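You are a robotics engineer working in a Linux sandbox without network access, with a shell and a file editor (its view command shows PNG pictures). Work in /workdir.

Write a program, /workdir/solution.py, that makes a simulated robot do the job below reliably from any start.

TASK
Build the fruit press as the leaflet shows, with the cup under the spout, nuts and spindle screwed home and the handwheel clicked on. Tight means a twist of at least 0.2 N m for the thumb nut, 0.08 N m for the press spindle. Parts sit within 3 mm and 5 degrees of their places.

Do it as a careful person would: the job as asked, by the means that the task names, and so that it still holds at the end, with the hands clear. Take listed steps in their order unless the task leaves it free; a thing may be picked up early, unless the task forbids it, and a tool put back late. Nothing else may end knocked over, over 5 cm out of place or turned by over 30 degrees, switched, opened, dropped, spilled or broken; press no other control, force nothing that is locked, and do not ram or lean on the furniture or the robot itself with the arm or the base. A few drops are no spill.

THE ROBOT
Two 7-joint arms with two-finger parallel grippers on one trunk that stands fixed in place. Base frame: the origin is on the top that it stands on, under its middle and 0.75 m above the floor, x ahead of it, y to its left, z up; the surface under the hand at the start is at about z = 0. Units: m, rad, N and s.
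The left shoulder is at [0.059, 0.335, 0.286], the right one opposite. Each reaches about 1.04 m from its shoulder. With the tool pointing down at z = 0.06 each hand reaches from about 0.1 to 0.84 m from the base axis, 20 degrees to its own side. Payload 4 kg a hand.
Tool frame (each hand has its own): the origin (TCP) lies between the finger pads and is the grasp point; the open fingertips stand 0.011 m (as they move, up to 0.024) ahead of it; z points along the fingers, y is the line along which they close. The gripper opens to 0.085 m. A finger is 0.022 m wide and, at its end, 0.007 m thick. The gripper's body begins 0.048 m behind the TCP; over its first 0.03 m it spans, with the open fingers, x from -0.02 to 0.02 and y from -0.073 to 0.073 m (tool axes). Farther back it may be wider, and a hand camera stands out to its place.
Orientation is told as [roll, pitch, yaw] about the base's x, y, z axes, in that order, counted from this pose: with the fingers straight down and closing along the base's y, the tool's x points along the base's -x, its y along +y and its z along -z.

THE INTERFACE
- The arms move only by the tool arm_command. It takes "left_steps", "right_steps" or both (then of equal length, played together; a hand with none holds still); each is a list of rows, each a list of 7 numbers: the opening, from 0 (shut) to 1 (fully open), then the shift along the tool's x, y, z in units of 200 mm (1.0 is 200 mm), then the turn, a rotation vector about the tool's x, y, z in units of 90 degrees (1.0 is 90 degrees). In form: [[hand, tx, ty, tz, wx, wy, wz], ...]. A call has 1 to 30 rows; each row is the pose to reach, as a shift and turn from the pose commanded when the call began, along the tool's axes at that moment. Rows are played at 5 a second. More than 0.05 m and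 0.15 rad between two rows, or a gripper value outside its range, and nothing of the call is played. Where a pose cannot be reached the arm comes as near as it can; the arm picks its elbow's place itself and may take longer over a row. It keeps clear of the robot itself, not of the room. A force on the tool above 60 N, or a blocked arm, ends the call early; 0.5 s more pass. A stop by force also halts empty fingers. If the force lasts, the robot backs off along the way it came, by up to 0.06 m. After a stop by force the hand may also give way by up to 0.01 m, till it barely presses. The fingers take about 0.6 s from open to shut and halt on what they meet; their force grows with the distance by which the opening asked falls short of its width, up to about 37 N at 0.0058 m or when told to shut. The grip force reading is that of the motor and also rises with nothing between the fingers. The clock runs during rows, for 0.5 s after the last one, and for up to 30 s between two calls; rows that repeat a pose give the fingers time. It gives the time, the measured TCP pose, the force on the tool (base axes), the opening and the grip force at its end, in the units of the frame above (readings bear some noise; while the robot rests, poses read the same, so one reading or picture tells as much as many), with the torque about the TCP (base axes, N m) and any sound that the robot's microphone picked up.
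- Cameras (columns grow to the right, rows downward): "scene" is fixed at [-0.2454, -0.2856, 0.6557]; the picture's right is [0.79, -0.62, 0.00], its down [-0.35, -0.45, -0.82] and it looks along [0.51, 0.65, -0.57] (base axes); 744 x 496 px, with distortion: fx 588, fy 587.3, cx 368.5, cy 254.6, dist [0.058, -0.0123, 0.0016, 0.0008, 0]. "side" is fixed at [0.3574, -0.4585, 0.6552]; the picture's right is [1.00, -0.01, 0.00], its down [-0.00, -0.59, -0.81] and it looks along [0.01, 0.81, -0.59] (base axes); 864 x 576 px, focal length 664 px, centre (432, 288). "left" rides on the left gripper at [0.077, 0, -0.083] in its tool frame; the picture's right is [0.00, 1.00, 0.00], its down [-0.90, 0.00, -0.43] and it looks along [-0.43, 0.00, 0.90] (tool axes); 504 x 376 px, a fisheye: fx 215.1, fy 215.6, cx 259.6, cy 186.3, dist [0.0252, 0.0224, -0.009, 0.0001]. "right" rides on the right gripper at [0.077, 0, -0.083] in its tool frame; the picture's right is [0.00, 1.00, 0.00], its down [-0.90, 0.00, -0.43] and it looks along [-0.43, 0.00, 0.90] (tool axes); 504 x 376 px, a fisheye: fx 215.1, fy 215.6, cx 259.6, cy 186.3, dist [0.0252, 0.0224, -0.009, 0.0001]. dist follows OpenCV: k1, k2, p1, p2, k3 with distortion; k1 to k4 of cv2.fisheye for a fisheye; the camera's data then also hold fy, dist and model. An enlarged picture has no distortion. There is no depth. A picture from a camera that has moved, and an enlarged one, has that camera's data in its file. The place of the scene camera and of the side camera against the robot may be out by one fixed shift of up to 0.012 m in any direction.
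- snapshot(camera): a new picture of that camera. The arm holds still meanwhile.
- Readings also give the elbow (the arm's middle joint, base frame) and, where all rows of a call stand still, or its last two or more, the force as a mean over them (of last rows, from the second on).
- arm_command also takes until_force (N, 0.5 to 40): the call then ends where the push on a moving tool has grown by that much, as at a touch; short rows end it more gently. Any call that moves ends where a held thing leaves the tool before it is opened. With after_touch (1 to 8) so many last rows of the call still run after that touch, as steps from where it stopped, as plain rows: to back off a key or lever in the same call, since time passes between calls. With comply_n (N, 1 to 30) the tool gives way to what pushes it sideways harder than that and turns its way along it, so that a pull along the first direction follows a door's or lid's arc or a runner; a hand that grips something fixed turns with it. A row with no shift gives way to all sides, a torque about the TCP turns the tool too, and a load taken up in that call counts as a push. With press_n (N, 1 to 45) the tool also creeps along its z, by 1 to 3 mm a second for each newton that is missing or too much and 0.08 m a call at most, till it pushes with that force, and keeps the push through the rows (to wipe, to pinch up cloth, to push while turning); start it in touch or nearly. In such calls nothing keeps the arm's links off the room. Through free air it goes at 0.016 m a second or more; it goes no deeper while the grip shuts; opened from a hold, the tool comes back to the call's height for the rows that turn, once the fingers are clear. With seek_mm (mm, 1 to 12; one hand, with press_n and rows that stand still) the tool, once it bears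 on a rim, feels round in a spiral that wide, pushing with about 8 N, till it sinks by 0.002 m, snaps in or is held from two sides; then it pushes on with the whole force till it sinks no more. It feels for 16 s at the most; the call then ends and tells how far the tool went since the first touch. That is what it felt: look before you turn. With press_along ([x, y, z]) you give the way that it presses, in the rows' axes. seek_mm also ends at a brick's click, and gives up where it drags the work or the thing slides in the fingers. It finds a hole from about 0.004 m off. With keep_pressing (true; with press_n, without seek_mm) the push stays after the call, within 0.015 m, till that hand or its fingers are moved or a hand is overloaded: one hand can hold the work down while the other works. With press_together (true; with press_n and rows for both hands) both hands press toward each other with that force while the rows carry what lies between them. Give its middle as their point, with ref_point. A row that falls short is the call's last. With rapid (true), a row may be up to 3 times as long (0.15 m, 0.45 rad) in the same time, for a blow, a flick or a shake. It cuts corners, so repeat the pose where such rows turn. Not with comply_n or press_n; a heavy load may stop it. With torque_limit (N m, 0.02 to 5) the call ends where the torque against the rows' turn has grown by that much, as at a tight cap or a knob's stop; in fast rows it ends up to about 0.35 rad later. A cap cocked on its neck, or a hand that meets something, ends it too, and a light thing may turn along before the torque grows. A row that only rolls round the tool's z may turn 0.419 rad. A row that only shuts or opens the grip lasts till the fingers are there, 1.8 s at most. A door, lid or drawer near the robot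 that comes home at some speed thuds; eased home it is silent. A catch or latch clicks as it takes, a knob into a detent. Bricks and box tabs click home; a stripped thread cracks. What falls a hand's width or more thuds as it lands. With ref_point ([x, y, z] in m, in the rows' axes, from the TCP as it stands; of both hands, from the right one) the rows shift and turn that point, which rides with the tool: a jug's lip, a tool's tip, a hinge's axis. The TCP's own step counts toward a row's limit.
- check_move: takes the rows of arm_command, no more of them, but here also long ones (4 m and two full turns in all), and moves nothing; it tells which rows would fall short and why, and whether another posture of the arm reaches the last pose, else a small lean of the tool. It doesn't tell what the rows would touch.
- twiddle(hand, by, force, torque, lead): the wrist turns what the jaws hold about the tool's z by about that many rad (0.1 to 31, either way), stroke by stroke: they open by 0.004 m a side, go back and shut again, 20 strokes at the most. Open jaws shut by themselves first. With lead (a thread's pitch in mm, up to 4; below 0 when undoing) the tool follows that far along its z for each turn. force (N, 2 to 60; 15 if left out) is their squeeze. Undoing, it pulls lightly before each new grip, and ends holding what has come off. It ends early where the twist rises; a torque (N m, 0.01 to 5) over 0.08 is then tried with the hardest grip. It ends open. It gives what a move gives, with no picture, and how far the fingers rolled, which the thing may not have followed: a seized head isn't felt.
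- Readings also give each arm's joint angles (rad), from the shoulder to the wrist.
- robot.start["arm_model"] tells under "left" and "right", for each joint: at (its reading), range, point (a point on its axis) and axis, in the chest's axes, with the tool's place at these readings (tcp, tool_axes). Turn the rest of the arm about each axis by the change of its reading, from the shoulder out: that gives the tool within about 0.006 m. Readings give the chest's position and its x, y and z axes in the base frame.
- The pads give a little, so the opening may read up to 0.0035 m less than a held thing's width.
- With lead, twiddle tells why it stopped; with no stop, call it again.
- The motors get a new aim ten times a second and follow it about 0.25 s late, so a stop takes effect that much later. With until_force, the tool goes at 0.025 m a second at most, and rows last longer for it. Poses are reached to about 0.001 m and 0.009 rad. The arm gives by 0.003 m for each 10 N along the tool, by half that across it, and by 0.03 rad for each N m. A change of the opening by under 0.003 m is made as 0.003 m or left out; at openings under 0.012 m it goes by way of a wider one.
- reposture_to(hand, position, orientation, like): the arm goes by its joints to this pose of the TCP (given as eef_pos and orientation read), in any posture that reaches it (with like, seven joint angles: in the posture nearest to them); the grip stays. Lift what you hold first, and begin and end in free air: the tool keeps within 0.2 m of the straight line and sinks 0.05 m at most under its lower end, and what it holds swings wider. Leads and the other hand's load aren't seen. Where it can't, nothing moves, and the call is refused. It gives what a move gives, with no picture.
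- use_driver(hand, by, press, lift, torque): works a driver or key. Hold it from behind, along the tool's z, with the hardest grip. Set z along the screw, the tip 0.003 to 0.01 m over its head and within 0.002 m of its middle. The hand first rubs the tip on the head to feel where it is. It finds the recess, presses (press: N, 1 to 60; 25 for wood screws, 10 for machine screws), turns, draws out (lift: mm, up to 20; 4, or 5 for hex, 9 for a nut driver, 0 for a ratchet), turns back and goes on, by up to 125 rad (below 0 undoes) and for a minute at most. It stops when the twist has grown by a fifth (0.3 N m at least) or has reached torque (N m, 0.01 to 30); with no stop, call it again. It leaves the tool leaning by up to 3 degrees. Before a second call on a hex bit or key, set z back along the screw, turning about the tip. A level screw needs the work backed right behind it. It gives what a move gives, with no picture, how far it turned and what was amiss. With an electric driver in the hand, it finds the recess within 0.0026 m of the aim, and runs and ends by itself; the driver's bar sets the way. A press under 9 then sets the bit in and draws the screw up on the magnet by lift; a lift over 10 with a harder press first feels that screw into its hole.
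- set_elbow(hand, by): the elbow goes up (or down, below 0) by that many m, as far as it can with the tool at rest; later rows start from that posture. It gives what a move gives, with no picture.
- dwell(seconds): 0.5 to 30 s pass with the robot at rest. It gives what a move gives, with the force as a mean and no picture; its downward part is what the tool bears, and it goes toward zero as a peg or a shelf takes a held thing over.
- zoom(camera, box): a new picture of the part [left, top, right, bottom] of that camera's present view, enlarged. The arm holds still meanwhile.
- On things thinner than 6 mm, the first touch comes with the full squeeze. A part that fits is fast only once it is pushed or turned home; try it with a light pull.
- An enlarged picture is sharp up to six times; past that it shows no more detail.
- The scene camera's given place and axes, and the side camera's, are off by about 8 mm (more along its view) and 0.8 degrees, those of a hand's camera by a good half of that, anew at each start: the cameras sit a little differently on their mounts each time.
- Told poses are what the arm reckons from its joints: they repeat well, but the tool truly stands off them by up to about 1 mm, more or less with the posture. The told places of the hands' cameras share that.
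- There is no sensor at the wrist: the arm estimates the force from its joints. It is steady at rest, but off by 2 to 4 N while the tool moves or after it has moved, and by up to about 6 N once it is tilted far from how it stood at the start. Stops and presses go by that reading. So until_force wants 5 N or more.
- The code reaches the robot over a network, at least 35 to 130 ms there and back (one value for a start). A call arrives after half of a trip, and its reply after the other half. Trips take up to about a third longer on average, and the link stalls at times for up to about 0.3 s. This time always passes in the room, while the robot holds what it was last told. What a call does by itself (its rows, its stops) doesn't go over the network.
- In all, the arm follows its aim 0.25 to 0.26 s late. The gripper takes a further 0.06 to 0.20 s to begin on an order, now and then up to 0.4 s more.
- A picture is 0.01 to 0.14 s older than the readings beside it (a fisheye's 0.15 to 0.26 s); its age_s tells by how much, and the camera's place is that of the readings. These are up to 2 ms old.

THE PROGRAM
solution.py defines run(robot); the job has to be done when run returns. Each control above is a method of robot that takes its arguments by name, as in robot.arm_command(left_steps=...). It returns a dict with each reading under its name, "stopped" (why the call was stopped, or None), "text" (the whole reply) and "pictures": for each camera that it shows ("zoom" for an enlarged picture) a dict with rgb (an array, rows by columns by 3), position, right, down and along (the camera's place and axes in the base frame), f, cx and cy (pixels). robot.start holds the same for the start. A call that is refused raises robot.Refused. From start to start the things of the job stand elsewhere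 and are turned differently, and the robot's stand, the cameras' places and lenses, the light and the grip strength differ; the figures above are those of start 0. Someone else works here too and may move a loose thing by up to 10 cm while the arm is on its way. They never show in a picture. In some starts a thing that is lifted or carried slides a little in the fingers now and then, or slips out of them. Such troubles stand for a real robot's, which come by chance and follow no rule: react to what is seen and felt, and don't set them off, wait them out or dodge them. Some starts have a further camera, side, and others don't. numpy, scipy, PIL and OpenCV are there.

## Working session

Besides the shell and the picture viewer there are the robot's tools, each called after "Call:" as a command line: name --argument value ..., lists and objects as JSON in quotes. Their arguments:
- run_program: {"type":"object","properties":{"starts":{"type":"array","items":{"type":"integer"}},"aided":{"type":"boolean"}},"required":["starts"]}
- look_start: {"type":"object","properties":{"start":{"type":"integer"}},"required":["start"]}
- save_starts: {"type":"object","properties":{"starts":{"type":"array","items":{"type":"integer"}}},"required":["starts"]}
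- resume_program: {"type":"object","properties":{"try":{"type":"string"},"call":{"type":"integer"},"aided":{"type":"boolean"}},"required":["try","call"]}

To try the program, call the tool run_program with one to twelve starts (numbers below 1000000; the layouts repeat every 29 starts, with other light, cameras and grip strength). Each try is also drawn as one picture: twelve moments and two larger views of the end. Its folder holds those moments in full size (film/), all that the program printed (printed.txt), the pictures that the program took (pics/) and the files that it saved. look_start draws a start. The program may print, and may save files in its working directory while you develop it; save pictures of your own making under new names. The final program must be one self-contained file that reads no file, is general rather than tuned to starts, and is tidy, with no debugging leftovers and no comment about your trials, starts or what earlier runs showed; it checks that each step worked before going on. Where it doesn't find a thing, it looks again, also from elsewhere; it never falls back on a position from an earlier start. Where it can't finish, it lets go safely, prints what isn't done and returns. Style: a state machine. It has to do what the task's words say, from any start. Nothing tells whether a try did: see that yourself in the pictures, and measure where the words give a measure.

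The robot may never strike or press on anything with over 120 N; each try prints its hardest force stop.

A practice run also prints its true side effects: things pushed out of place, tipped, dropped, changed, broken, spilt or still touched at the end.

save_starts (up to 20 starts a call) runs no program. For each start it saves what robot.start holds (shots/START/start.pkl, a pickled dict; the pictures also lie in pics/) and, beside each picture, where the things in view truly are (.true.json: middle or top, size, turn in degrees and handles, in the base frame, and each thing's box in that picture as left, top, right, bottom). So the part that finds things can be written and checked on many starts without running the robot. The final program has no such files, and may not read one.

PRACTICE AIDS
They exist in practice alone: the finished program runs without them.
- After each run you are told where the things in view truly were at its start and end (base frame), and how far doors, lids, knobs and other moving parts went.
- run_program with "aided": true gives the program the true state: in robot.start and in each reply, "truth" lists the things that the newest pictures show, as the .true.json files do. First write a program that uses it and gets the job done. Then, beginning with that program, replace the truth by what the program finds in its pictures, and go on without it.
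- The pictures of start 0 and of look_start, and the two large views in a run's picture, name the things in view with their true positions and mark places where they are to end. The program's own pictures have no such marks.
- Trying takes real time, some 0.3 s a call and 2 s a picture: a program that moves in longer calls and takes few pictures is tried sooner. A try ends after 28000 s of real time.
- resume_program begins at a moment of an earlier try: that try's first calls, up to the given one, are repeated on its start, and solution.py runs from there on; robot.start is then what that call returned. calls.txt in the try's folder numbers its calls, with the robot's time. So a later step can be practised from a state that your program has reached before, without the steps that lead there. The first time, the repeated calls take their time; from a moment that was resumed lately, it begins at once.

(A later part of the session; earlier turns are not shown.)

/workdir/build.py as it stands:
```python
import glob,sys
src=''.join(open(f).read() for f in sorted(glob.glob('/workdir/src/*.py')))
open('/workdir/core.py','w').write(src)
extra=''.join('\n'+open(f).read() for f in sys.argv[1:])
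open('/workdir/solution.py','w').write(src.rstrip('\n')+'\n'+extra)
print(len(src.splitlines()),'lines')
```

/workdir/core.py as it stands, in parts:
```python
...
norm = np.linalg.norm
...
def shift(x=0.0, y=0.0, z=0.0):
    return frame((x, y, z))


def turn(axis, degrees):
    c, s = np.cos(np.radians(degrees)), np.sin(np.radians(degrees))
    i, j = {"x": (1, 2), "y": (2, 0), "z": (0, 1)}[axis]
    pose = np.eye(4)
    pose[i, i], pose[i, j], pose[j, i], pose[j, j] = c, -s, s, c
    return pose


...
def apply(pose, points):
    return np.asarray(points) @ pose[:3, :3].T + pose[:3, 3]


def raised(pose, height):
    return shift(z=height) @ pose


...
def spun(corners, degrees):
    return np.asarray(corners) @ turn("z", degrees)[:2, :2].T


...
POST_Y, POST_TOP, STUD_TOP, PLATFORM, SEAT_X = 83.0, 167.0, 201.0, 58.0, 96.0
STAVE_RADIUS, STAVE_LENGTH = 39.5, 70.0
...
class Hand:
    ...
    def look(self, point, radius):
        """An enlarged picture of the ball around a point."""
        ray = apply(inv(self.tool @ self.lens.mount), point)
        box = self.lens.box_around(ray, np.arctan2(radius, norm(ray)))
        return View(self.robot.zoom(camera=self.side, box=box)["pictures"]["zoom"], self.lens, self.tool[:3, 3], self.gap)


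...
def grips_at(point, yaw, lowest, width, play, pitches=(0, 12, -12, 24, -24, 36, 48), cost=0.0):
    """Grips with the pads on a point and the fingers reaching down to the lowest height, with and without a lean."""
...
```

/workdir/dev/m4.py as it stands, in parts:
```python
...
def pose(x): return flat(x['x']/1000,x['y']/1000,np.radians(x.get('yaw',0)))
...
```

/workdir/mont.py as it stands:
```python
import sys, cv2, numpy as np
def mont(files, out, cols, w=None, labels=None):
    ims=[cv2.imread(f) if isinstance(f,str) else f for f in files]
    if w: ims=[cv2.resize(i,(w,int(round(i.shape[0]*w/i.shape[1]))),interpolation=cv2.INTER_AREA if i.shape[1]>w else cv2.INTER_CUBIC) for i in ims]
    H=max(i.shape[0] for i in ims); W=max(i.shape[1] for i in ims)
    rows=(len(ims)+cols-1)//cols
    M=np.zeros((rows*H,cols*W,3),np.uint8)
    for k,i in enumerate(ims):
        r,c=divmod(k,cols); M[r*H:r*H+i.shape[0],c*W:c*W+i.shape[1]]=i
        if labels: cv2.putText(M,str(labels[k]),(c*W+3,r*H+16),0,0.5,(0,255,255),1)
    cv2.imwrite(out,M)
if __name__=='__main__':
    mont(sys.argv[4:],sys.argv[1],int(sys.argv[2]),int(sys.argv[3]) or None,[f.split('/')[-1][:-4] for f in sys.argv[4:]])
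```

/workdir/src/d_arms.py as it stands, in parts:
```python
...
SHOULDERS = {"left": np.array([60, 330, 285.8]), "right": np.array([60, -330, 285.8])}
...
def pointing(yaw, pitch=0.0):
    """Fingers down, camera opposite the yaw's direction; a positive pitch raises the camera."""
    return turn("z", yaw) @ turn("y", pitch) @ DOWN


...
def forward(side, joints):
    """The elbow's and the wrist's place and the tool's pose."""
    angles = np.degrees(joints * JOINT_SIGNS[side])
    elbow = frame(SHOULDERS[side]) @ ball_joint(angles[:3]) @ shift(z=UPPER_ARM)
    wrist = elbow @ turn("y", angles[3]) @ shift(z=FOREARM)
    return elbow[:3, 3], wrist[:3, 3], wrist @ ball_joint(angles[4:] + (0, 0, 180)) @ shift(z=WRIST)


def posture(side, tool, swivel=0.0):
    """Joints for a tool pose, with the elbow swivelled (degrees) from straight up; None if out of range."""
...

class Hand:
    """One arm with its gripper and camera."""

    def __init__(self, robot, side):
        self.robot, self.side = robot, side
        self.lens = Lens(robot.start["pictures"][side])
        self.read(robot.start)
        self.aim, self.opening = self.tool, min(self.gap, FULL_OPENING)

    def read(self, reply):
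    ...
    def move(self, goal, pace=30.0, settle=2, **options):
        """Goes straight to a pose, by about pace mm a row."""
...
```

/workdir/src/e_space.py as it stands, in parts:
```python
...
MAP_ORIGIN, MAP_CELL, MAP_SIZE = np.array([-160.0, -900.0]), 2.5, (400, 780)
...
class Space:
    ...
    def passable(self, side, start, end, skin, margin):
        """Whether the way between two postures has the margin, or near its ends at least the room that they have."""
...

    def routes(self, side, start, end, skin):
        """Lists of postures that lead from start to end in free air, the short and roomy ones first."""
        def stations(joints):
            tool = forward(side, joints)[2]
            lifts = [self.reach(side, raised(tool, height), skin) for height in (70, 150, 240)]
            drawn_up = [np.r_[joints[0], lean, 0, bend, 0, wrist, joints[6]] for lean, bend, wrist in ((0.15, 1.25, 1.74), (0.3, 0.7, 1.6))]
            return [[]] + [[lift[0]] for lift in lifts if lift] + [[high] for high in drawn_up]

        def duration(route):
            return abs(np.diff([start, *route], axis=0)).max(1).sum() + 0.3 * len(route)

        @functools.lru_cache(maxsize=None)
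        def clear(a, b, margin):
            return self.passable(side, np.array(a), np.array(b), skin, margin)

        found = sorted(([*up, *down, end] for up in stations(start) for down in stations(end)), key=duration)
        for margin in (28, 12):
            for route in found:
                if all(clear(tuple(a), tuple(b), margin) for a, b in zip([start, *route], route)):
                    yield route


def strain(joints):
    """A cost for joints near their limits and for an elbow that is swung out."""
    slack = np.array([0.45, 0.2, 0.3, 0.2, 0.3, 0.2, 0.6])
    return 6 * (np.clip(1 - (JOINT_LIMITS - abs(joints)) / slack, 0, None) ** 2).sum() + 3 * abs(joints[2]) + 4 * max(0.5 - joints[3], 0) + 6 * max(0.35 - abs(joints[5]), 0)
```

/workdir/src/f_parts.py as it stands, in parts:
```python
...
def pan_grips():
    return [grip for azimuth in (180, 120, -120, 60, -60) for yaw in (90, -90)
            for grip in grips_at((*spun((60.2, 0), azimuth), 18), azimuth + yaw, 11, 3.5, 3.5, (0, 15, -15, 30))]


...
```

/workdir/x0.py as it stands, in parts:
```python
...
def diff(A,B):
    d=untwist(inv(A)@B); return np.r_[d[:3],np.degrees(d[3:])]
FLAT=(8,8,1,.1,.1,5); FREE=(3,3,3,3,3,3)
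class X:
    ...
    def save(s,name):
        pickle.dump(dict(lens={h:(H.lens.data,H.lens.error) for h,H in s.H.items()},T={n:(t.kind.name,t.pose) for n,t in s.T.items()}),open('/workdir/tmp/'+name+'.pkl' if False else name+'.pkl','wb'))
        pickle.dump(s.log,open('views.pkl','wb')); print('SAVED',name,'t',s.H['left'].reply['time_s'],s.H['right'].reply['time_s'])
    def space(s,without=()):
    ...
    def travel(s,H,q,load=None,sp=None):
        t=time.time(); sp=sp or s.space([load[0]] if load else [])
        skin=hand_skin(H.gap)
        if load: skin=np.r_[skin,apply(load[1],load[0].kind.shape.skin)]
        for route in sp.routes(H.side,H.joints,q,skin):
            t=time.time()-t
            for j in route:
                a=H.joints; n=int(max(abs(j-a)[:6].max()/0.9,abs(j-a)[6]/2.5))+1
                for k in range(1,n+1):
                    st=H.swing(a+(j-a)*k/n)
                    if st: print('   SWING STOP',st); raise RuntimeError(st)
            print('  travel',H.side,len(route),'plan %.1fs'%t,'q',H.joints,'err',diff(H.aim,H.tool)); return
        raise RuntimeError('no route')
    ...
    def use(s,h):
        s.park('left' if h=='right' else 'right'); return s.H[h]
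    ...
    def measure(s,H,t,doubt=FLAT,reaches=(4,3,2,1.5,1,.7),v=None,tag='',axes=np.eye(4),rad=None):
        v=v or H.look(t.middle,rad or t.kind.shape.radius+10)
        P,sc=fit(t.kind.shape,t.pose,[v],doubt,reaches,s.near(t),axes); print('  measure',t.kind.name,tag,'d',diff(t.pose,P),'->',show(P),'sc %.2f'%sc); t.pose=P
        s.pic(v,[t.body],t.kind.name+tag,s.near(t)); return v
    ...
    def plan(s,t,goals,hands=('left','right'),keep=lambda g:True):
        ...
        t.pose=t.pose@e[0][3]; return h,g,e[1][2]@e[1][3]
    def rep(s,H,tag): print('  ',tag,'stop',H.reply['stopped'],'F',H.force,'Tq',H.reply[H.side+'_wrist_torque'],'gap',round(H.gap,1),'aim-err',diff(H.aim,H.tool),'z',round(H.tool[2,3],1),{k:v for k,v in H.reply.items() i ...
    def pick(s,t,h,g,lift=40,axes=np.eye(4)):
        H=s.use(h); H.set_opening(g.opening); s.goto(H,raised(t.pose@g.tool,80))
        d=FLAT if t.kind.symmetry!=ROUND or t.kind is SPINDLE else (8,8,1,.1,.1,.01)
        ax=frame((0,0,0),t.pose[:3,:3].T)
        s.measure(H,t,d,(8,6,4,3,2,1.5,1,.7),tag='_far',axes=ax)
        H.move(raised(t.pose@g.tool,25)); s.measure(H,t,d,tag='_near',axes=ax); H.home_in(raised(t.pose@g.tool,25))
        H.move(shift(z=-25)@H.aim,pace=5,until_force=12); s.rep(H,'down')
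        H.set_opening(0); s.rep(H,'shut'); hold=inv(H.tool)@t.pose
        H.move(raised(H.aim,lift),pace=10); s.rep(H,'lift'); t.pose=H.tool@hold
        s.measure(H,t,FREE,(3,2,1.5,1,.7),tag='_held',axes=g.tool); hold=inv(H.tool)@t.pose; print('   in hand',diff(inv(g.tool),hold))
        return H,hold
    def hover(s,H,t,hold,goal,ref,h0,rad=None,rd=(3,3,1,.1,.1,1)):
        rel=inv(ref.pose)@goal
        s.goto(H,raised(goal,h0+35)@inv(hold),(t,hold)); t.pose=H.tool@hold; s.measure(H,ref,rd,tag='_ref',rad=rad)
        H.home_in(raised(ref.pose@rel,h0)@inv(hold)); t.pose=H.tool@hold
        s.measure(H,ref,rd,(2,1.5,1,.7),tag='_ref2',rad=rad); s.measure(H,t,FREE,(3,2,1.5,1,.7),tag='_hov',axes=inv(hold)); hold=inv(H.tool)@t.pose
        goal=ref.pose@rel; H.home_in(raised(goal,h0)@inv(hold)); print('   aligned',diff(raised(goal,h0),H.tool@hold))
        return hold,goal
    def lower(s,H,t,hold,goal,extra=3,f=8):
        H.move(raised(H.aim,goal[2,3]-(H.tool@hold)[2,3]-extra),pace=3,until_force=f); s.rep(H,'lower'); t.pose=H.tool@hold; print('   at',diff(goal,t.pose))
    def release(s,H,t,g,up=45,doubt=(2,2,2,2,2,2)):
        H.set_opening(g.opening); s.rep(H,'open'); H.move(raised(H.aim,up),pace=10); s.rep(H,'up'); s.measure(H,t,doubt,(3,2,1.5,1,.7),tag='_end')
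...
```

Call:
run_program --starts '[5]' --aided true

```text
start 5: the program crashed; ended at 175 s after 102 calls; force stops 0; side effects: fp pan is still touched; picture: runs/010_start5/film.png
truly, at the start (base frame, m): press stand middle [0.407, 0.072, 0.101], turned -87.0 degrees; juice cup middle [0.194, 0.294, 0.02], turned -131.0 degrees; juice pan middle [0.447, 0.364, 0.012], turned 140.0 degrees; oak stave middle [0.262, -0.158, 0.047], turned -95.0 degrees; oak stave middle [0.256, -0.23, 0.047], turned -95.0 degrees; oak stave middle [0.302, -0.162, 0.047], turned -95.0 degrees; oak stave middle [0.296, -0.233, 0.047], turned -95.0 degrees; oak stave middle [0.342, -0.165, 0.047], turned -95.0 degrees; oak stave middle [0.336, -0.237, 0.047], turned -95.0 degrees; basket hoop middle [0.158, 0.15, 0.008], turned -81.0 degrees; press plunger middle [0.447, -0.131, 0.039], turned -91.0 degrees; press yoke middle [0.154, -0.106, 0.01], turned -109.0 degrees; thumb nut middle [0.164, 0.04, 0.008], turned -141.0 degrees; thumb nut middle [0.269, 0.036, 0.008], turned 114.0 degrees; press spindle middle [0.493, -0.244, 0.014], turned -35.0 degrees; handwheel middle [0.56, -0.362, 0.009], turned 116.0 degrees
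truly, at the end (base frame, m): press stand middle [0.407, 0.072, 0.101], turned -87.0 degrees; juice cup middle [0.342, 0.068, 0.033], turned -68.0 degrees; juice pan middle [0.447, 0.363, 0.047], turned 140.0 degrees; oak stave middle [0.262, -0.158, 0.047], turned -95.0 degrees; oak stave middle [0.256, -0.23, 0.047], turned -95.0 degrees; oak stave middle [0.302, -0.162, 0.047], turned -95.0 degrees; oak stave middle [0.296, -0.233, 0.047], turned -95.0 degrees; oak stave middle [0.342, -0.165, 0.047], turned -95.0 degrees; oak stave middle [0.336, -0.237, 0.047], turned -95.0 degrees; basket hoop middle [0.158, 0.15, 0.008], turned -81.0 degrees; press plunger middle [0.447, -0.131, 0.039], turned -91.0 degrees; press yoke middle [0.154, -0.106, 0.01], turned -109.0 degrees; thumb nut middle [0.164, 0.04, 0.008], turned -141.0 degrees; thumb nut middle [0.269, 0.036, 0.008], turned 114.0 degrees; press spindle middle [0.493, -0.244, 0.014], turned -35.0 degrees; handwheel middle [0.56, -0.362, 0.009], turned 116.0 degrees
im-err [-0.21  0.09  0.1   0.   -0.   -0.  ] z 94.3 {} | 
  measure cup _end d [ 0.16  0.15  0.11  0.1  -0.19 -0.  ] -> [ 340.84   67.07   12.51    0.24   -0.26 -176.68] sc 1.00
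[-0.38  0.25  2.17  0.14 -0.24 -0.04]
SAVED s1 t 50.0 144.9
plan pan left cost 0.0 pitch 0 w 3.5 room 29.0 12.0 1.6s
  travel right 2 plan 0.3s q [-0.   -0.15  0.    0.69 -0.    1.31  0.01] err [ 0.31  0.1   0.05 -0.11 -0.09 -0.22]
  travel left 1 plan 0.1s q [ 0.03  0.38 -0.03  2.13  0.02  0.63  0.62] err [-0.67  0.15  0.54  0.    0.    0.03]
  measure pan _far d [ 0.09  0.03  0.13 -0.   -0.01  0.19] -> [440.04 356.08   0.13  -0.    -0.01  50.19] sc 0.97
  measure pan _near d [-0.14  0.14  0.21 -0.   -0.02  0.  ] -> [439.84 356.07   0.33  -0.    -0.03  50.19] sc 0.92
   down stop stopped in row 7 (left hand): the force on the tool changed by as much as was asked; the commanded pose now lies on the row's line, as far along as the tool got F [ 0.  -0.3  1.4] Tq [0.17, 0.08, 0.17] gap 10.9 aim-err [ 0.  0.  0. -0. -0. -0.] z 39.9 {} | 
   shut stop None F [ 0.6 -0.5 -0.1] Tq [0.12, 0.03, 0.2] gap 2.8 aim-err [ 0.06  0.08 -0.1  -0.   -0.   -0.11] z 40.0 {} | 
   lift stop None F [ 0.1 -0.3 -2.5] Tq [-0.16, 0.02, 0.09] gap 2.8 aim-err [ 0.64  0.77  0.3  -0.   -0.   -0.  ] z 79.6 {} | 
  measure pan _held d [-0.75  0.19 -1.    0.87  1.24 -0.45] -> [439.31 354.64  38.94   0.86   1.22  49.64] sc 0.54
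   in hand [-1.23  0.15 -5.94  0.57  1.33 -0.35]
SAVED end t 174.5 152.7
Traceback (most recent call last):
  File "solution.py", line 952, in run
    hold,goal=s.hover(H,t,hold,goal,S,15); s.lower(H,t,hold,goal); s.release(H,t,g); print(diff(goal,t.pose)); s.save('s2')
              ~~~~~~~^^^^^^^^^^^^^^^^^^^^
  File "solution.py", line 933, in hover
    s.goto(H,raised(goal,h0+35)@inv(hold),(t,hold)); t.pose=H.tool@hold; s.measure(H,ref,rd,tag='_ref',rad=rad)
    ~~~~~~^^^^^^^^^^^^^^^^^^^^^^^^^^^^^^^^^^^^^^^^^
  File "solution.py", line 875, in goto
    sp=s.space([load[0]] if load else []); r=sp.reach(H.side,tool,hand_skin(H.gap)); s.travel(H,r[0],load,sp); H.move(tool)
                                                                                     ~~~~~~~~^^^^^^^^^^^^^^^^
  File "solution.py", line 873, in travel
    raise RuntimeError('no route')
RuntimeError: no route
```

```bash
cd /workdir && cut -c1-260 runs/010_start5/printed.txt | head -52; python3 mont.py tmp/m.png 5 400 runs/010_start5/v0{01,02,05,06,07,17,18,19,20,21,22,23,24,25,26}*.png
```

```text
solution.py:656: RuntimeWarning: overflow encountered in multiply
  beside = cv2.distanceTransform(np.uint8(~taken), cv2.DIST_L2, 5) * MAP_CELL
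  travel right 1 plan 0.3s q [-0.02 -0.15  0.    0.71 -0.02  1.29  0.01] err [-0.24  0.1   0.31  0.2   0.08  0.06]
  travel left 1 plan 0.1s q [ 0.55  0.42  0.01  1.53 -0.3   1.39  2.24] err [-0.02 -0.37  0.4  -0.02  0.23  0.04]
  travel left 2 plan 0.2s q [ 0.74  0.62 -0.    1.32  0.    1.2   0.55] err [ 0.42 -0.22  0.09 -0.11 -0.06  0.06]
  travel left 2 plan 0.1s q [ 0.76  0.24  0.03  1.72  0.4   0.92 -1.03] err [ 0.39  0.19 -0.15 -0.03  0.1   0.06]
  travel left 1 plan 0.0s q [ 0.5   0.36  0.04  1.78  0.07  1.04 -2.  ] err [ 0.25  0.25 -0.06  0.1  -0.02  0.19]
calib left [ 3.17  0.65  7.27 -2.5  -1.33  1.06] [ 438.75   74.29    0.41   -0.03    0.1  -176.65]
  travel left 1 plan 0.2s q [ 0.03 -0.15  0.02  0.69  0.01  1.31 -0.  ] err [-0.1  -0.2   0.07  0.07 -0.21 -0.17]
  travel right 1 plan 0.1s q [ 0.91  0.65  0.04  1.13  0.26  1.55 -2.18] err [ 0.08 -0.03 -0.   -0.14 -0.18 -0.26]
  travel right 1 plan 0.0s q [ 0.7   0.87 -0.03  0.84  0.02  1.43 -0.61] err [ 0.36  0.3   0.18 -0.11 -0.11  0.24]
  travel right 1 plan 0.1s q [ 0.7   0.46 -0.06  1.39 -0.33  0.99  0.9 ] err [-0.03  0.35 -0.03  0.13  0.1   0.08]
  travel right 1 plan 0.1s q [ 0.95  0.57  0.01  1.42 -0.09  1.19  2.  ] err [ 0.12  0.31 -0.08  0.01  0.33 -0.07]
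calib right [-3.25 -2.38  2.43 -2.67  2.4   4.12] [ 436.49   72.88   -0.86    0.11    0.04 -176.7 ]
SAVED s0 t 50.0 84.5
plan cup right cost 0.0 pitch 0 w 42 room 29.0 19.0 3.1s
  travel right 1 plan 0.1s q [ 1.37  0.95  0.03  0.96 -0.03  1.23 -2.39] err [ 0.27 -0.07  0.03 -0.17  0.   -0.03]
  measure cup _far d [-1.29  0.99 -0.92  0.   -0.    0.  ] -> [193.79 292.39  -0.92   0.    -0.   120.  ] sc 0.95
  measure cup _near d [ 0.08  0.13 -0.43  0.   -0.    0.  ] -> [193.63 292.38  -1.35   0.01  -0.   120.  ] sc 0.98
   down stop None F [-0.5  1.2  2.2] Tq [-0.16, -0.12, 0.0] gap 59.8 aim-err [ 0.18  0.31  0.51  0.04  0.02 -0.21] z 34.5 {} | 
   shut stop None F [-0.1  0.1  1.2] Tq [-0.01, -0.07, 0.01] gap 41.6 aim-err [-0.09  0.39 -0.19  0.04  0.02 -0.27] z 35.2 {} | 
   lift stop None F [-1.2  0.2  0.6] Tq [-0.06, -0.14, -0.26] gap 41.6 aim-err [ 0.16 -0.05 -0.59  0.04  0.02 -0.27] z 75.6 {} | 
  measure cup _held d [ 0.28  0.61 -0.53  0.32 -0.18 -0.  ] -> [193.47 292.32  38.52   0.33  -0.18 120.  ] sc 0.99
   in hand [-0.14  0.12 -1.05  0.33 -0.18 -0.09]
  travel right 2 plan 0.1s q [ 0.95  0.65  0.    1.67 -0.    0.81 -0.89] err [ 0.05 -0.35  0.15  0.18 -0.1  -0.03]
  measure stand _ref d [-0.1  -0.61 -0.28 -0.01 -0.02 -0.01] -> [ 436.56   73.5    -1.14    0.1     0.02 -176.72] sc 0.81
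  measure stand _ref2 d [ 0.31  0.58 -0.55 -0.   -0.03  0.08] -> [ 436.28   72.9    -1.69    0.1    -0.02 -176.64] sc 0.77
  measure cup _hov d [-0.22 -0.02  0.08 -0.02  0.22  0.  ] -> [ 340.79   67.63   22.6     0.14   -0.07 -176.68] sc 0.98
   aligned [-0.12  0.38  0.06  0.04 -0.05 -0.04]
   lower stop stopped in row 7 (right hand): the force on the tool changed by as much as was asked; the commanded pose now lies on the row's line, as far along as the tool got F [ 0.6 -0.6  1.7] Tq [0.04, 0.15, -0.08] gap 41.6 aim-err [ 0.  0.  0.  0. -0. -0.]
   at [-0.53  0.1   2.06  0.04 -0.05 -0.04]
   open stop None F [ 0.4 -0.4  1.1] Tq [0.06, 0.06, -0.08] gap 60.9 aim-err [ 0.01 -0.1   0.1   0.   -0.   -0.  ] z 49.3 {} | 
   up stop None F [-1.1 -0.8 -1.2] Tq [0.12, -0.19, -0.18] gap 60.9 aim-err [-0.21  0.09  0.1   0.   -0.   -0.  ] z 94.3 {} | 
  measure cup _end d [ 0.16  0.15  0.11  0.1  -0.19 -0.  ] -> [ 340.84   67.07   12.51    0.24   -0.26 -176.68] sc 1.00
[-0.38  0.25  2.17  0.14 -0.24 -0.04]
SAVED s1 t 50.0 144.9
plan pan left cost 0.0 pitch 0 w 3.5 room 29.0 12.0 1.6s
  travel right 2 plan 0.3s q [-0.   -0.15  0.    0.69 -0.    1.31  0.01] err [ 0.31  0.1   0.05 -0.11 -0.09 -0.22]
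  travel left 1 plan 0.1s q [ 0.03  0.38 -0.03  2.13  0.02  0.63  0.62] err [-0.67  0.15  0.54  0.    0.    0.03]
  measure pan _far d [ 0.09  0.03  0.13 -0.   -0.01  0.19] -> [440.04 356.08   0.13  -0.    -0.01  50.19] sc 0.97
  measure pan _near d [-0.14  0.14  0.21 -0.   -0.02  0.  ] -> [439.84 356.07   0.33  -0.    -0.03  50.19] sc 0.92
   down stop stopped in row 7 (left hand): the force on the tool changed by as much as was asked; the commanded pose now lies on the row's line, as far along as the tool got F [ 0.  -0.3  1.4] Tq [0.17, 0.08, 0.17] gap 10.9 aim-err [ 0.  0.  0. -0. -0. -0.] z 
   shut stop None F [ 0.6 -0.5 -0.1] Tq [0.12, 0.03, 0.2] gap 2.8 aim-err [ 0.06  0.08 -0.1  -0.   -0.   -0.11] z 40.0 {} | 
   lift stop None F [ 0.1 -0.3 -2.5] Tq [-0.16, 0.02, 0.09] gap 2.8 aim-err [ 0.64  0.77  0.3  -0.   -0.   -0.  ] z 79.6 {} | 
  measure pan _held d [-0.75  0.19 -1.    0.87  1.24 -0.45] -> [439.31 354.64  38.94   0.86   1.22  49.64] sc 0.54
   in hand [-1.23  0.15 -5.94  0.57  1.33 -0.35]
SAVED end t 174.5 152.7
Traceback (most recent call last):
```

View /workdir/tmp/m.png

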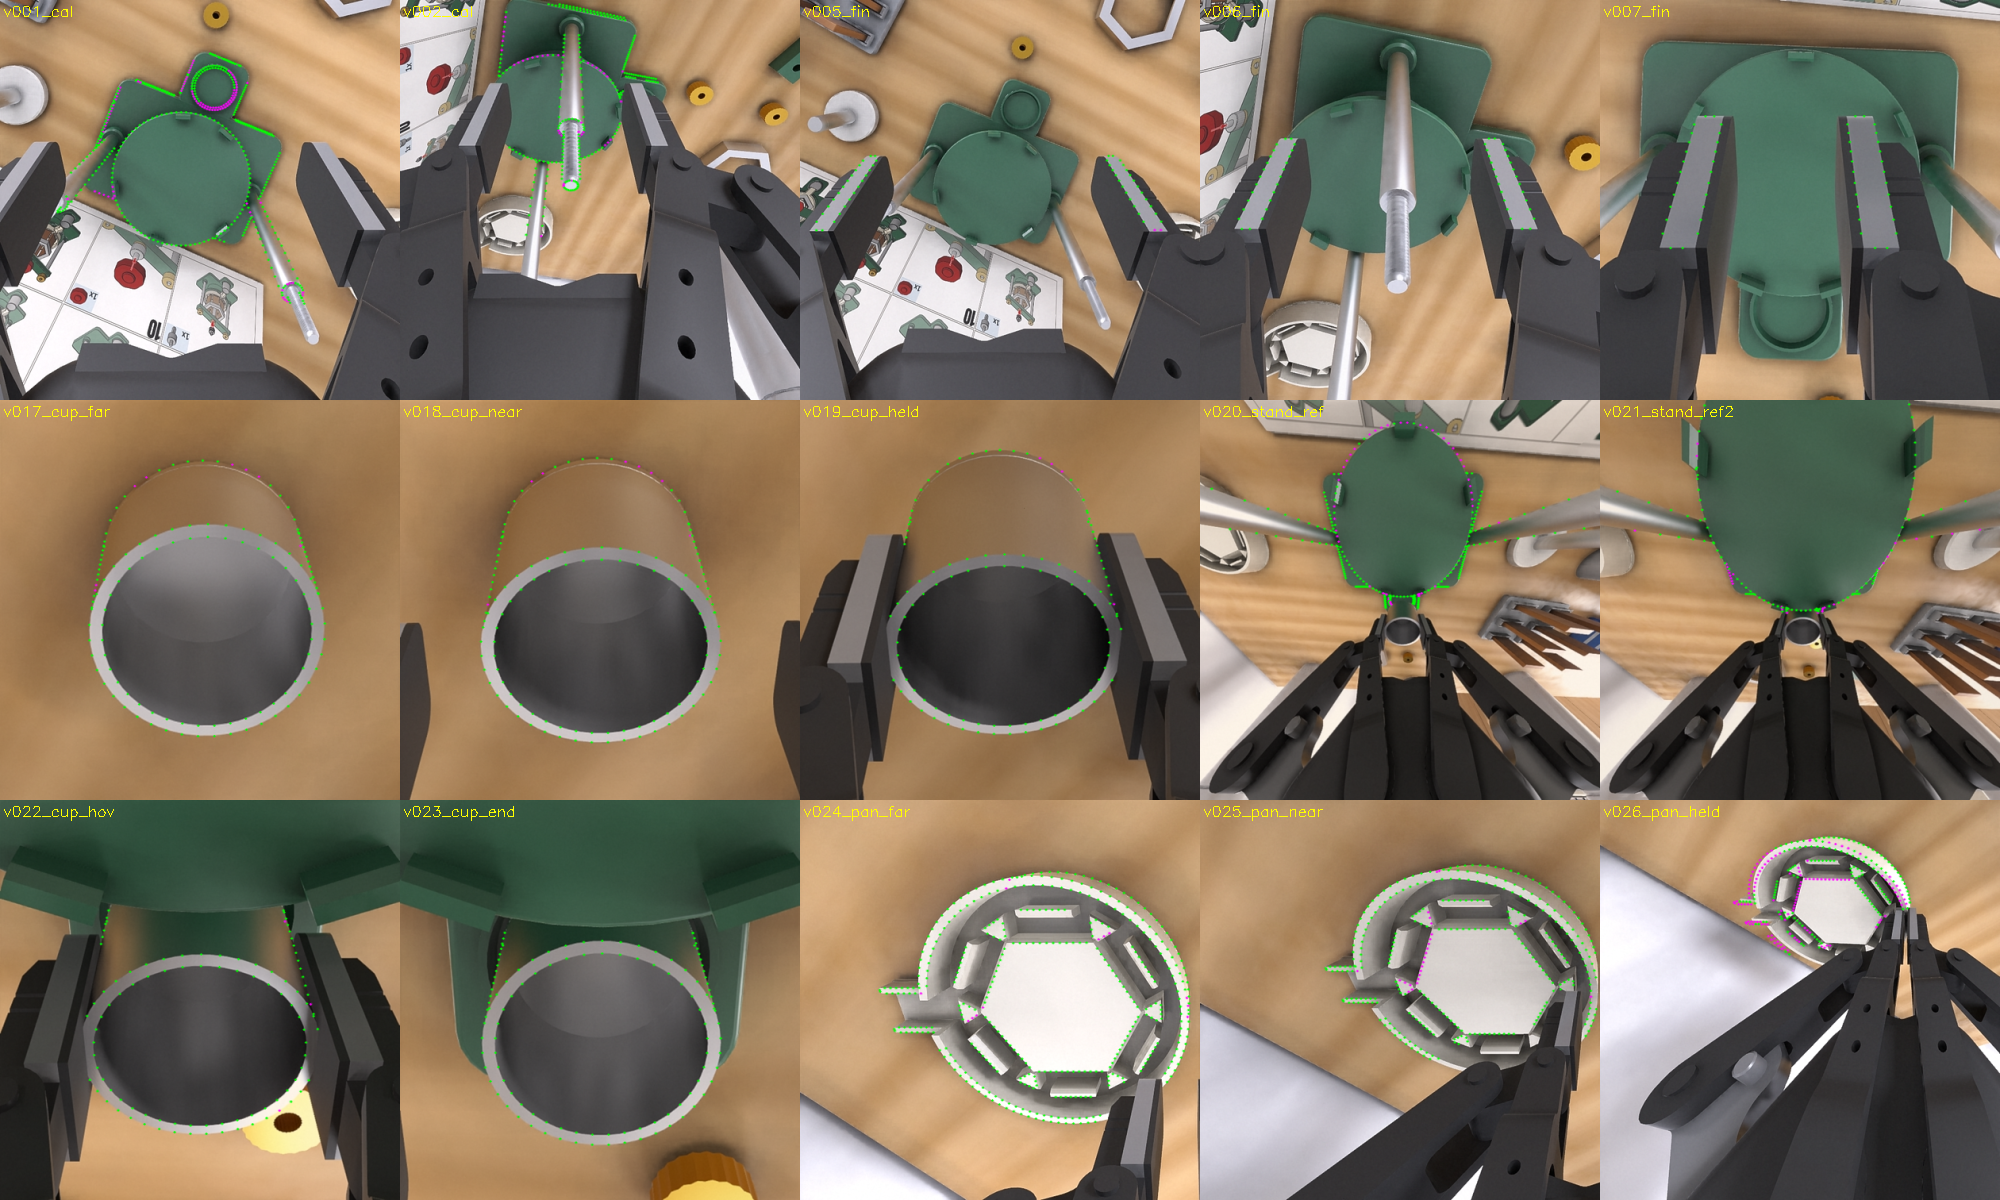

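```bash
cd /workdir && python3 - <<'EOF'
s=open('src/e_space.py').read()
a=s.index("    def routes(self"); b=s.index("def strain(")
s=s[:a]+'''    def routes(self, side, start, end, skin):
        """Ways from one posture to another, short and roomy ones first: a straight rise, then postures to swing through.

        The last posture may lie straight above the end.
        """
        def stations(joints):
            tool, swivel = forward(side, joints)[2], swivel_of(side, joints)
            found = [(0, [joints])]
            for height in (50, 100, 160, 230):
                lifted = posture(side, raised(tool, height), swivel)
                if lifted is None or abs(lifted - found[-1][1][0]).max() > 0.7:
                    break
                found.append((height, [lifted]))
            drawn_up = [np.r_[joints[0], lean, 0, bend, 0, wrist, joints[6]] for lean, bend, wrist in ((0.15, 1.25, 1.74), (0.3, 0.7, 1.6))]
            return found + [(height, [*path, high]) for height, path in found[::2] for high in drawn_up]

        @functools.lru_cache(maxsize=None)
        def clear(a, b, margin):
            return self.passable(side, np.array(a), np.array(b), skin, margin)

        found = [(rise, [*up, *down[::-1]], (rise + drop) / 400) for rise, up in stations(start) for drop, down in stations(end)]
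        found.sort(key=lambda way: way[2] + abs(np.diff(way[1], axis=0)).max(1).sum() + 0.4 * len(way[1]))
        for margin in (28, 12, 3):
            for rise, path, _ in found:
                if all(clear(tuple(a), tuple(b), margin) for a, b in zip(path, path[1:])):
                    yield rise, path[1:]


'''+s[b:]
s=s.replace("cv2.DIST_L2, 5) * MAP_CELL\n                beside = np.uint8(np.clip(beside - MAP_CELL / 2, 0, self.AMPLE))","cv2.DIST_L2, 5)\n                beside = np.uint8(np.clip(beside - 0.5, 0, self.AMPLE / MAP_CELL) * MAP_CELL)")
open('src/e_space.py','w').write(s)
s=open('src/d_arms.py').read()
s=s.replace('''class Hand:''','''def swivel_of(side, joints):
    elbow, wrist, _ = forward(side, joints)
    line, upper = wrist - SHOULDERS[side], elbow - SHOULDERS[side]
    aside = np.cross(line, (0, 0, 1))
    return np.degrees(np.arctan2(upper @ aside, upper @ np.cross(aside, line) / norm(line)))


class Hand:''')
open('src/d_arms.py','w').write(s)
s=open('x0.py').read()
s=s.replace("for route in sp.routes(H.side,H.joints,q,skin):\n            t=time.time()-t\n","for rise,route in sp.routes(H.side,H.joints,q,skin):\n            t=time.time()-t\n            if rise: H.move(raised(H.aim,rise),settle=0)\n")
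s=s.replace("            print('  travel',H.side,len(route),'plan %.1fs'%t,'q',H.joints,'err',diff(H.aim,H.tool)); return","            H.move(forward(H.side,q)[2]); print('  travel',H.side,rise,len(route),'plan %.1fs'%t,'dq',abs(H.joints-q).max().round(2)); return")
s=s.replace("s.travel(H,r[0],load,sp); H.move(tool)","s.travel(H,r[0],load,sp)")
s=s.replace("print('  ',tag,'stop',H.reply['stopped'],","print('  ',tag,'stop',(H.reply['stopped'] or '')[:70],")
s=s.replace("H.reply['left'","H.reply['left'").replace("s.H['left'].reply['time_s'],s.H['right'].reply['time_s'])","max(s.H['left'].reply['time_s'],s.H['right'].reply['time_s']))")
s=s.replace("s.measure(H,t,FREE,(3,2,1.5,1,.7),tag='_held'","s.measure(H,t,(3,3,3,6,6,3),(8,6,4,3,2,1.5,1,.7),tag='_held'")
open('x0.py','w').write(s)
EOF
cat > x1.py <<'EOF'
def run(robot):
    print([k for k in robot.start])
    s=X(robot,'/workdir/runs/010_start5/s1.pkl'); T=s.T
    print([swivel_of('left',posture('left',shift(400,200,100)@pointing(90),a)) for a in (20,-30)])
    try:
        S=T['stand']; t=T['pan']; H=s.use('left')
        for name,g in (('boss',grips_at((0,0,12),0,6,70.4,1,(0,))[0]),('rim',grips_at((-60.6,0,18),270,7,3.5,2,(0,))[0]),('rimface',grips_at((*spun((60.2,0),150),18),240,16,3.5,3.5,(0,))[0])):
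            print(name); P=t.pose
            if name=='boss' and 0: continue
            H,hold=s.pick(t,'left',g)
            for k in range(2): H.move(raised(H.aim,30),pace=30); H.move(raised(H.aim,-30),pace=30)
            t.pose=H.tool@hold; s.measure(H,t,FREE,(3,2,1.5,1,.7),tag='_shaken',axes=g.tool)
            H.move(raised(H.aim,-42),pace=4,until_force=8); s.rep(H,'down'); t.pose=P; s.release(H,t,g,doubt=FLAT)
    finally: s.save('end')
EOF
python3 build.py x0.py x1.py; grep -n "" runs/010_start5/calls.txt | sed -n '78,90p' | cut -c1-150
```

```text
839 lines
78:78 138.2 s arm_command
79:79 139.3 s arm_command
80:80 141.3 s arm_command
81:81 142.9 s arm_command
82:82 144.9 s arm_command
83:83 145.0 s zoom
84:84 148.3 s reposture_to
85:85 150.6 s reposture_to
86:86 152.7 s reposture_to
87:87 154.4 s arm_command
88:88 157.4 s reposture_to
89:89 160.0 s reposture_to
90:90 161.2 s arm_command
```

Call:
resume_program --try "010_start5" --call 82 --aided true

```text
start 5: the program ran to its end; ended at 261 s after 75 calls; force stops 0; side effects: none; picture: runs/011_start5/film.png
truly, at the start (base frame, m): press stand middle [0.407, 0.072, 0.101], turned -87.0 degrees; juice cup middle [0.194, 0.294, 0.02], turned -131.0 degrees; juice pan middle [0.447, 0.364, 0.012], turned 140.0 degrees; oak stave middle [0.262, -0.158, 0.047], turned -95.0 degrees; oak stave middle [0.256, -0.23, 0.047], turned -95.0 degrees; oak stave middle [0.302, -0.162, 0.047], turned -95.0 degrees; oak stave middle [0.296, -0.233, 0.047], turned -95.0 degrees; oak stave middle [0.342, -0.165, 0.047], turned -95.0 degrees; oak stave middle [0.336, -0.237, 0.047], turned -95.0 degrees; basket hoop middle [0.158, 0.15, 0.008], turned -81.0 degrees; press plunger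 middle [0.447, -0.131, 0.039], turned -91.0 degrees; press yoke middle [0.154, -0.106, 0.01], turned -109.0 degrees; thumb nut middle [0.164, 0.04, 0.008], turned -141.0 degrees; thumb nut middle [0.269, 0.036, 0.008], turned 114.0 degrees; press spindle middle [0.493, -0.244, 0.014], turned -35.0 degrees; handwheel middle [0.56, -0.362, 0.009], turned 116.0 degrees
truly, at the end (base frame, m): press stand middle [0.407, 0.072, 0.101], turned -87.0 degrees; juice cup middle [0.342, 0.068, 0.033], turned -68.0 degrees; juice pan middle [0.448, 0.366, 0.012], turned 139.0 degrees; oak stave middle [0.262, -0.158, 0.047], turned -95.0 degrees; oak stave middle [0.256, -0.23, 0.047], turned -95.0 degrees; oak stave middle [0.302, -0.162, 0.047], turned -95.0 degrees; oak stave middle [0.296, -0.233, 0.047], turned -95.0 degrees; oak stave middle [0.342, -0.165, 0.047], turned -95.0 degrees; oak stave middle [0.336, -0.237, 0.047], turned -95.0 degrees; basket hoop middle [0.158, 0.15, 0.008], turned -81.0 degrees; press plunger middle [0.447, -0.131, 0.039], turned -91.0 degrees; press yoke middle [0.154, -0.106, 0.01], turned -109.0 degrees; thumb nut middle [0.164, 0.04, 0.008], turned -141.0 degrees; thumb nut middle [0.269, 0.036, 0.008], turned 114.0 degrees; press spindle middle [0.493, -0.244, 0.014], turned -35.0 degrees; handwheel middle [0.56, -0.362, 0.009], turned 116.0 degrees
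7 {} | 
   shut stop  F [-1.6  1.4  7.1] Tq [-0.03, -0.17, 0.22] gap 2.8 aim-err [-0.33  1.14 -3.07 -0.13 -0.   -0.15] z 34.4 {} | 
   lift stop  F [-0.9 -0.4 -2.5] Tq [-0.08, 0.02, 0.01] gap 2.8 aim-err [-0.28 -0.35  0.43  0.21 -0.01  0.08] z 70.9 {} | 
  measure pan _held d [ 0.29 -0.53 -1.17  0.13  0.67 -0.43] -> [439.58 355.21  35.45   0.12   1.    49.01] sc 0.93
   in hand [-1.03  0.03 -4.49  0.23  0.88 -0.49]
  measure pan _shaken d [-0.02 -0.08 -0.28 -0.11  0.15  0.05] -> [439.47 355.19  35.37   0.12   1.15  49.06] sc 0.96
   down stop stopped in row 12 (left hand): the force on the tool changed by as muc F [ 0.  -0.1 -0.5] Tq [-0.09, 0.0, 0.08] gap 2.8 aim-err [-0. -0. -0. -0. -0. -0.] z 34.3 {} | 
   open stop  F [-0.3  0.5  0.2] Tq [0.11, -0.04, 0.18] gap 8.0 aim-err [ 0.12  0.29 -0.1   0.52 -0.    0.  ] z 34.4 {} | 
   up stop  F [-0.5  0.5 -0.7] Tq [0.0, -0.05, -0.06] gap 8.0 aim-err [ 0.31  0.52  0.    0.52 -0.    0.  ] z 79.3 {} | 
  measure pan _end d [ 0.94 -0.43  0.08 -0.   -0.01 -0.98] -> [440.8  357.02   0.11  -0.01  -0.01  48.69] sc 0.92
rimface
  travel left 0 1 plan 0.0s dq 0.03
  measure pan _far d [ 0.15  0.07 -0.01  0.   -0.01  0.05] -> [440.85 357.18   0.1   -0.    -0.02  48.74] sc 0.94
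  measure pan _near d [-0.17 -0.09  0.17  0.   -0.01 -0.01] -> [440.8  356.99   0.27  -0.    -0.03  48.73] sc 0.95
   down stop  F [-0.1 -0.6  1.7] Tq [-0.06, -0.02, 0.23] gap 10.9 aim-err [ 0.25 -0.43 -0.31  0.08 -0.18  0.08] z 40.4 {} | 
   shut stop  F [ 0.  -0.6  0.6] Tq [0.05, -0.01, 0.05] gap 4.6 aim-err [ 0.22 -0.34 -0.41  0.08 -0.3   0.25] z 40.5 {} | 
   lift stop  F [-0.7 -0.2 -3. ] Tq [-0.2, 0.23, -0.06] gap 4.9 aim-err [ 0.12 -0.05 -0.01  0.2  -0.01  0.08] z 80.1 {} | 
  measure pan _held d [-1.15  1.16 -3.48  1.43  2.6   0.59] -> [439.26 357.24  36.27   1.74   2.51  49.53] sc 0.95
   in hand [-1.42  0.67 -3.98  1.68  2.55  0.77]
  measure pan _shaken d [-0.16  0.09 -0.63  0.26  0.47  0.01] -> [438.36 357.06  35.45   2.01   2.99  49.56] sc 0.95
   down stop  F [-2.1  1.2  4.3] Tq [-0.16, -0.03, 0.25] gap 4.6 aim-err [-0.23  0.05 -2.21 -0.09  0.04  0.08] z 40.3 {} | 
   open stop  F [-1.7  0.9  2.1] Tq [-0.3, 0.0, 0.25] gap 10.9 aim-err [-0.38 -0.11 -3.81 -0.03  0.04  0.08] z 41.9 {} | 
   up stop  F [-0.9 -0.7 -0.8] Tq [0.06, -0.08, -0.04] gap 10.9 aim-err [ 0.21  0.3  -0.11 -0.03  0.04  0.08] z 83.2 {} | 
  measure pan _end d [ 0.11  0.3  -0.02  0.01 -0.01  0.78] -> [440.65 357.31   0.09   0.    -0.02  49.47] sc 0.96
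SAVED end t 261.2
```

```bash
cd /workdir && cut -c1-220 runs/011_start5/printed.txt | head -24; python3 mont.py tmp/m.png 4 500 runs/011_start5/v00{2,3,7,8}*.png
```

```text
['stopped', 'text', 'time_s', 'left_eef_pos', 'left_orientation', 'left_force', 'left_mean force', 'left_wrist_torque', 'left_finger_gap', 'left_finger_force', 'left_joint angles', 'left_elbow', 'right_eef_pos', 'right_o
[np.float64(20.000000000000007), np.float64(-29.999999999999993)]
  travel right 50 1 plan 0.4s dq 0.01
boss
  travel left 0 1 plan 0.1s dq 0.02
  measure pan _far d [-0.13 -0.09  0.17 -0.01 -0.    0.09] -> [439.98 355.84   0.17  -0.01  -0.    50.09] sc 0.96
  measure pan _near d [-0.17  0.19  0.   -0.01 -0.01  0.08] -> [439.73 355.83   0.17  -0.01  -0.01  50.18] sc 0.91
   down stop stopped in row 7 (left hand): the force on the tool changed by as much F [-0.7  0.7  2.3] Tq [-0.09, -0.01, 0.06] gap 72.8 aim-err [ 0. -0.  0.  0. -0.  0.] z 28.1 {} | 
   shut stop  F [-1.1  0.1  5.6] Tq [-0.08, -0.02, 0.01] gap 69.6 aim-err [ 0.06  0.86 -1.3  -0.11 -0.06  0.  ] z 29.4 {} | 
   lift stop stopped in row 3 (left hand): the held thing left the tool; the comman F [-0.1 -0.6  0.4] Tq [0.09, 0.04, 0.05] gap 14.0 aim-err [ 0. -0. -0. -0.  0. -0.] z 50.4 {} | 
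  measure pan _held d [  0.55  -1.32 -15.76  -5.06  -0.91   0.17] -> [440.89 355.48   5.41  -5.19  -0.96  50.27] sc 0.46
   in hand [ -0.2   -1.28 -22.88  -5.07  -0.63   0.22]
  measure pan _shaken d [ 0.33  1.27 -5.19  4.99  0.96 -0.37] -> [440.55 356.3    0.34  -0.2   -0.02  49.85] sc 0.90
   down stop stopped in row 5 (left hand): the force on the tool changed by as much F [-0.5 -0.7  0.8] Tq [0.08, 0.04, 0.19] gap 0.0 aim-err [ 0.  0. -0. -0. -0. -0.] z 40.5 {} | 
   open stop  F [-0.6  0.5 -0.3] Tq [0.06, -0.05, 0.18] gap 72.4 aim-err [-0.02  0.28  0.2  -0.   -0.   -0.  ] z 40.3 {} | 
   up stop  F [-0.2 -0.4 -1.2] Tq [0.0, -0.02, -0.06] gap 72.4 aim-err [ 0.88  0.57  0.29  0.11  0.   -0.  ] z 85.2 {} | 
  measure pan _end d [ 0.36  0.48  0.03 -0.01 -0.   -0.33] -> [439.86 356.58   0.03  -0.01  -0.    49.67] sc 0.96
rim
  travel left 0 1 plan 0.1s dq 0.04
  measure pan _far d [-0.2  -0.05  0.24 -0.   -0.01  0.02] -> [439.77 356.4    0.27  -0.01  -0.01  49.69] sc 0.98
  measure pan _near d [ 0.38  0.09  0.2  -0.   -0.01 -0.03] -> [439.95 356.75   0.48  -0.01  -0.02  49.66] sc 0.93
   down stop  F [-3.2  0.2  8.4] Tq [0.05, -0.3, 0.08] gap 6.6 aim-err [-0.34  0.36 -3.37 -0.13  0.11  0.08] z 34.7 {} | 
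   shut stop  F [-1.6  1.4  7.1] Tq [-0.03, -0.17, 0.22] gap 2.8 aim-err [-0.33  1.14 -3.07 -0.13 -0.   -0.15] z 34.4 {} | 
   lift stop  F [-0.9 -0.4 -2.5] Tq [-0.08, 0.02, 0.01] gap 2.8 aim-err [-0.28 -0.35  0.43  0.21 -0.01  0.08] z 70.9 {} | 
```

View /workdir/tmp/m.png

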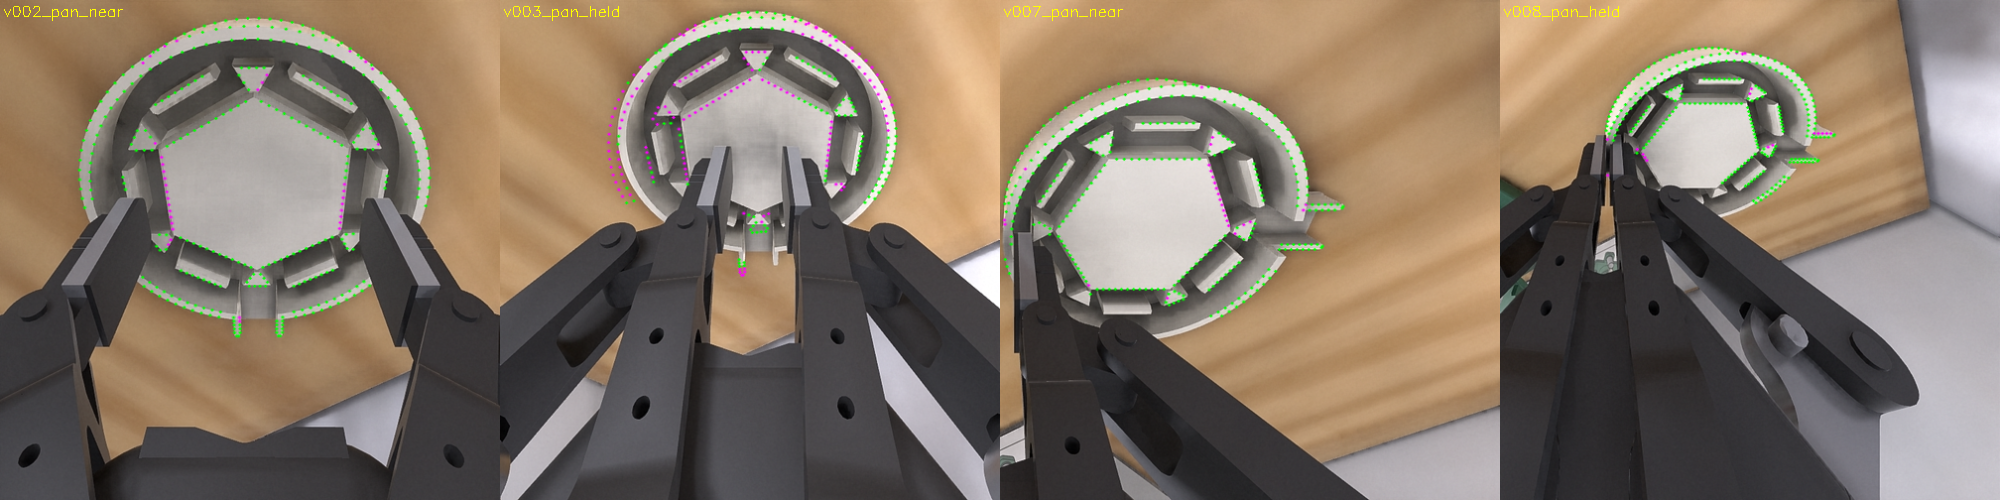

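```bash
cd /workdir && python3 - <<'EOF'
s=open('src/f_parts.py').read()
s=s.replace("grips_at((*spun((60.2, 0), azimuth), 18), azimuth + yaw, 11, 3.5, 3.5, (0, 15, -15, 30))","grips_at((*spun((60.6, 0), azimuth), 18), azimuth + yaw, 11.5, 3.5, 2, (0, 15, -15, 30))")
open('src/f_parts.py','w').write(s)
s=open('x0.py').read()
s=s.replace("""        v=v or H.look(t.middle,rad or t.kind.shape.radius+10)""","""        v=v or (H.look(*rad) if rad else H.look(t.middle,t.kind.shape.radius+10))""")
s=s.replace("'Tq',H.reply[H.side+'_wrist_torque'],","")
open('x0.py','w').write(s)
EOF
cat > x1.py <<'EOF'
def run(robot):
    s=X(robot,'/workdir/runs/010_start5/s1.pkl'); T=s.T
    try:
        S=T['stand']
        t=T['pan']; h,g,goal=s.plan(t,[S.pose@shift(0,0,PLATFORM)]); H,hold=s.pick(t,h,g)
        hold,goal=s.hover(H,t,hold,goal,S,15,rad=(apply(goal,(0,0,0)),100)); s.lower(H,t,hold,goal); s.release(H,t,g); print(diff(goal,t.pose)); s.save('s2')
        P=T['pan']
        for k,az in enumerate((90,-90,30,-30,150,-150)):
            t=T[f'stave{k}']; goal=P.pose@turn('z',az)@shift(STAVE_RADIUS,0,4)@turn('z',90)
            h,g,goal=s.plan(t,[goal]); H,hold=s.pick(t,h,g,lift=80)
            hold,goal=s.hover(H,t,hold,goal,P,22,rad=(apply(goal,(0,0,10)),55),rd=(2,2,1,.2,.2,1)); s.lower(H,t,hold,goal); s.release(H,t,g); print(diff(goal,t.pose)); s.save(f's3_{k}')
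    finally: s.save('end')
EOF
python3 build.py x0.py x1.py
```

```text
839 lines
```

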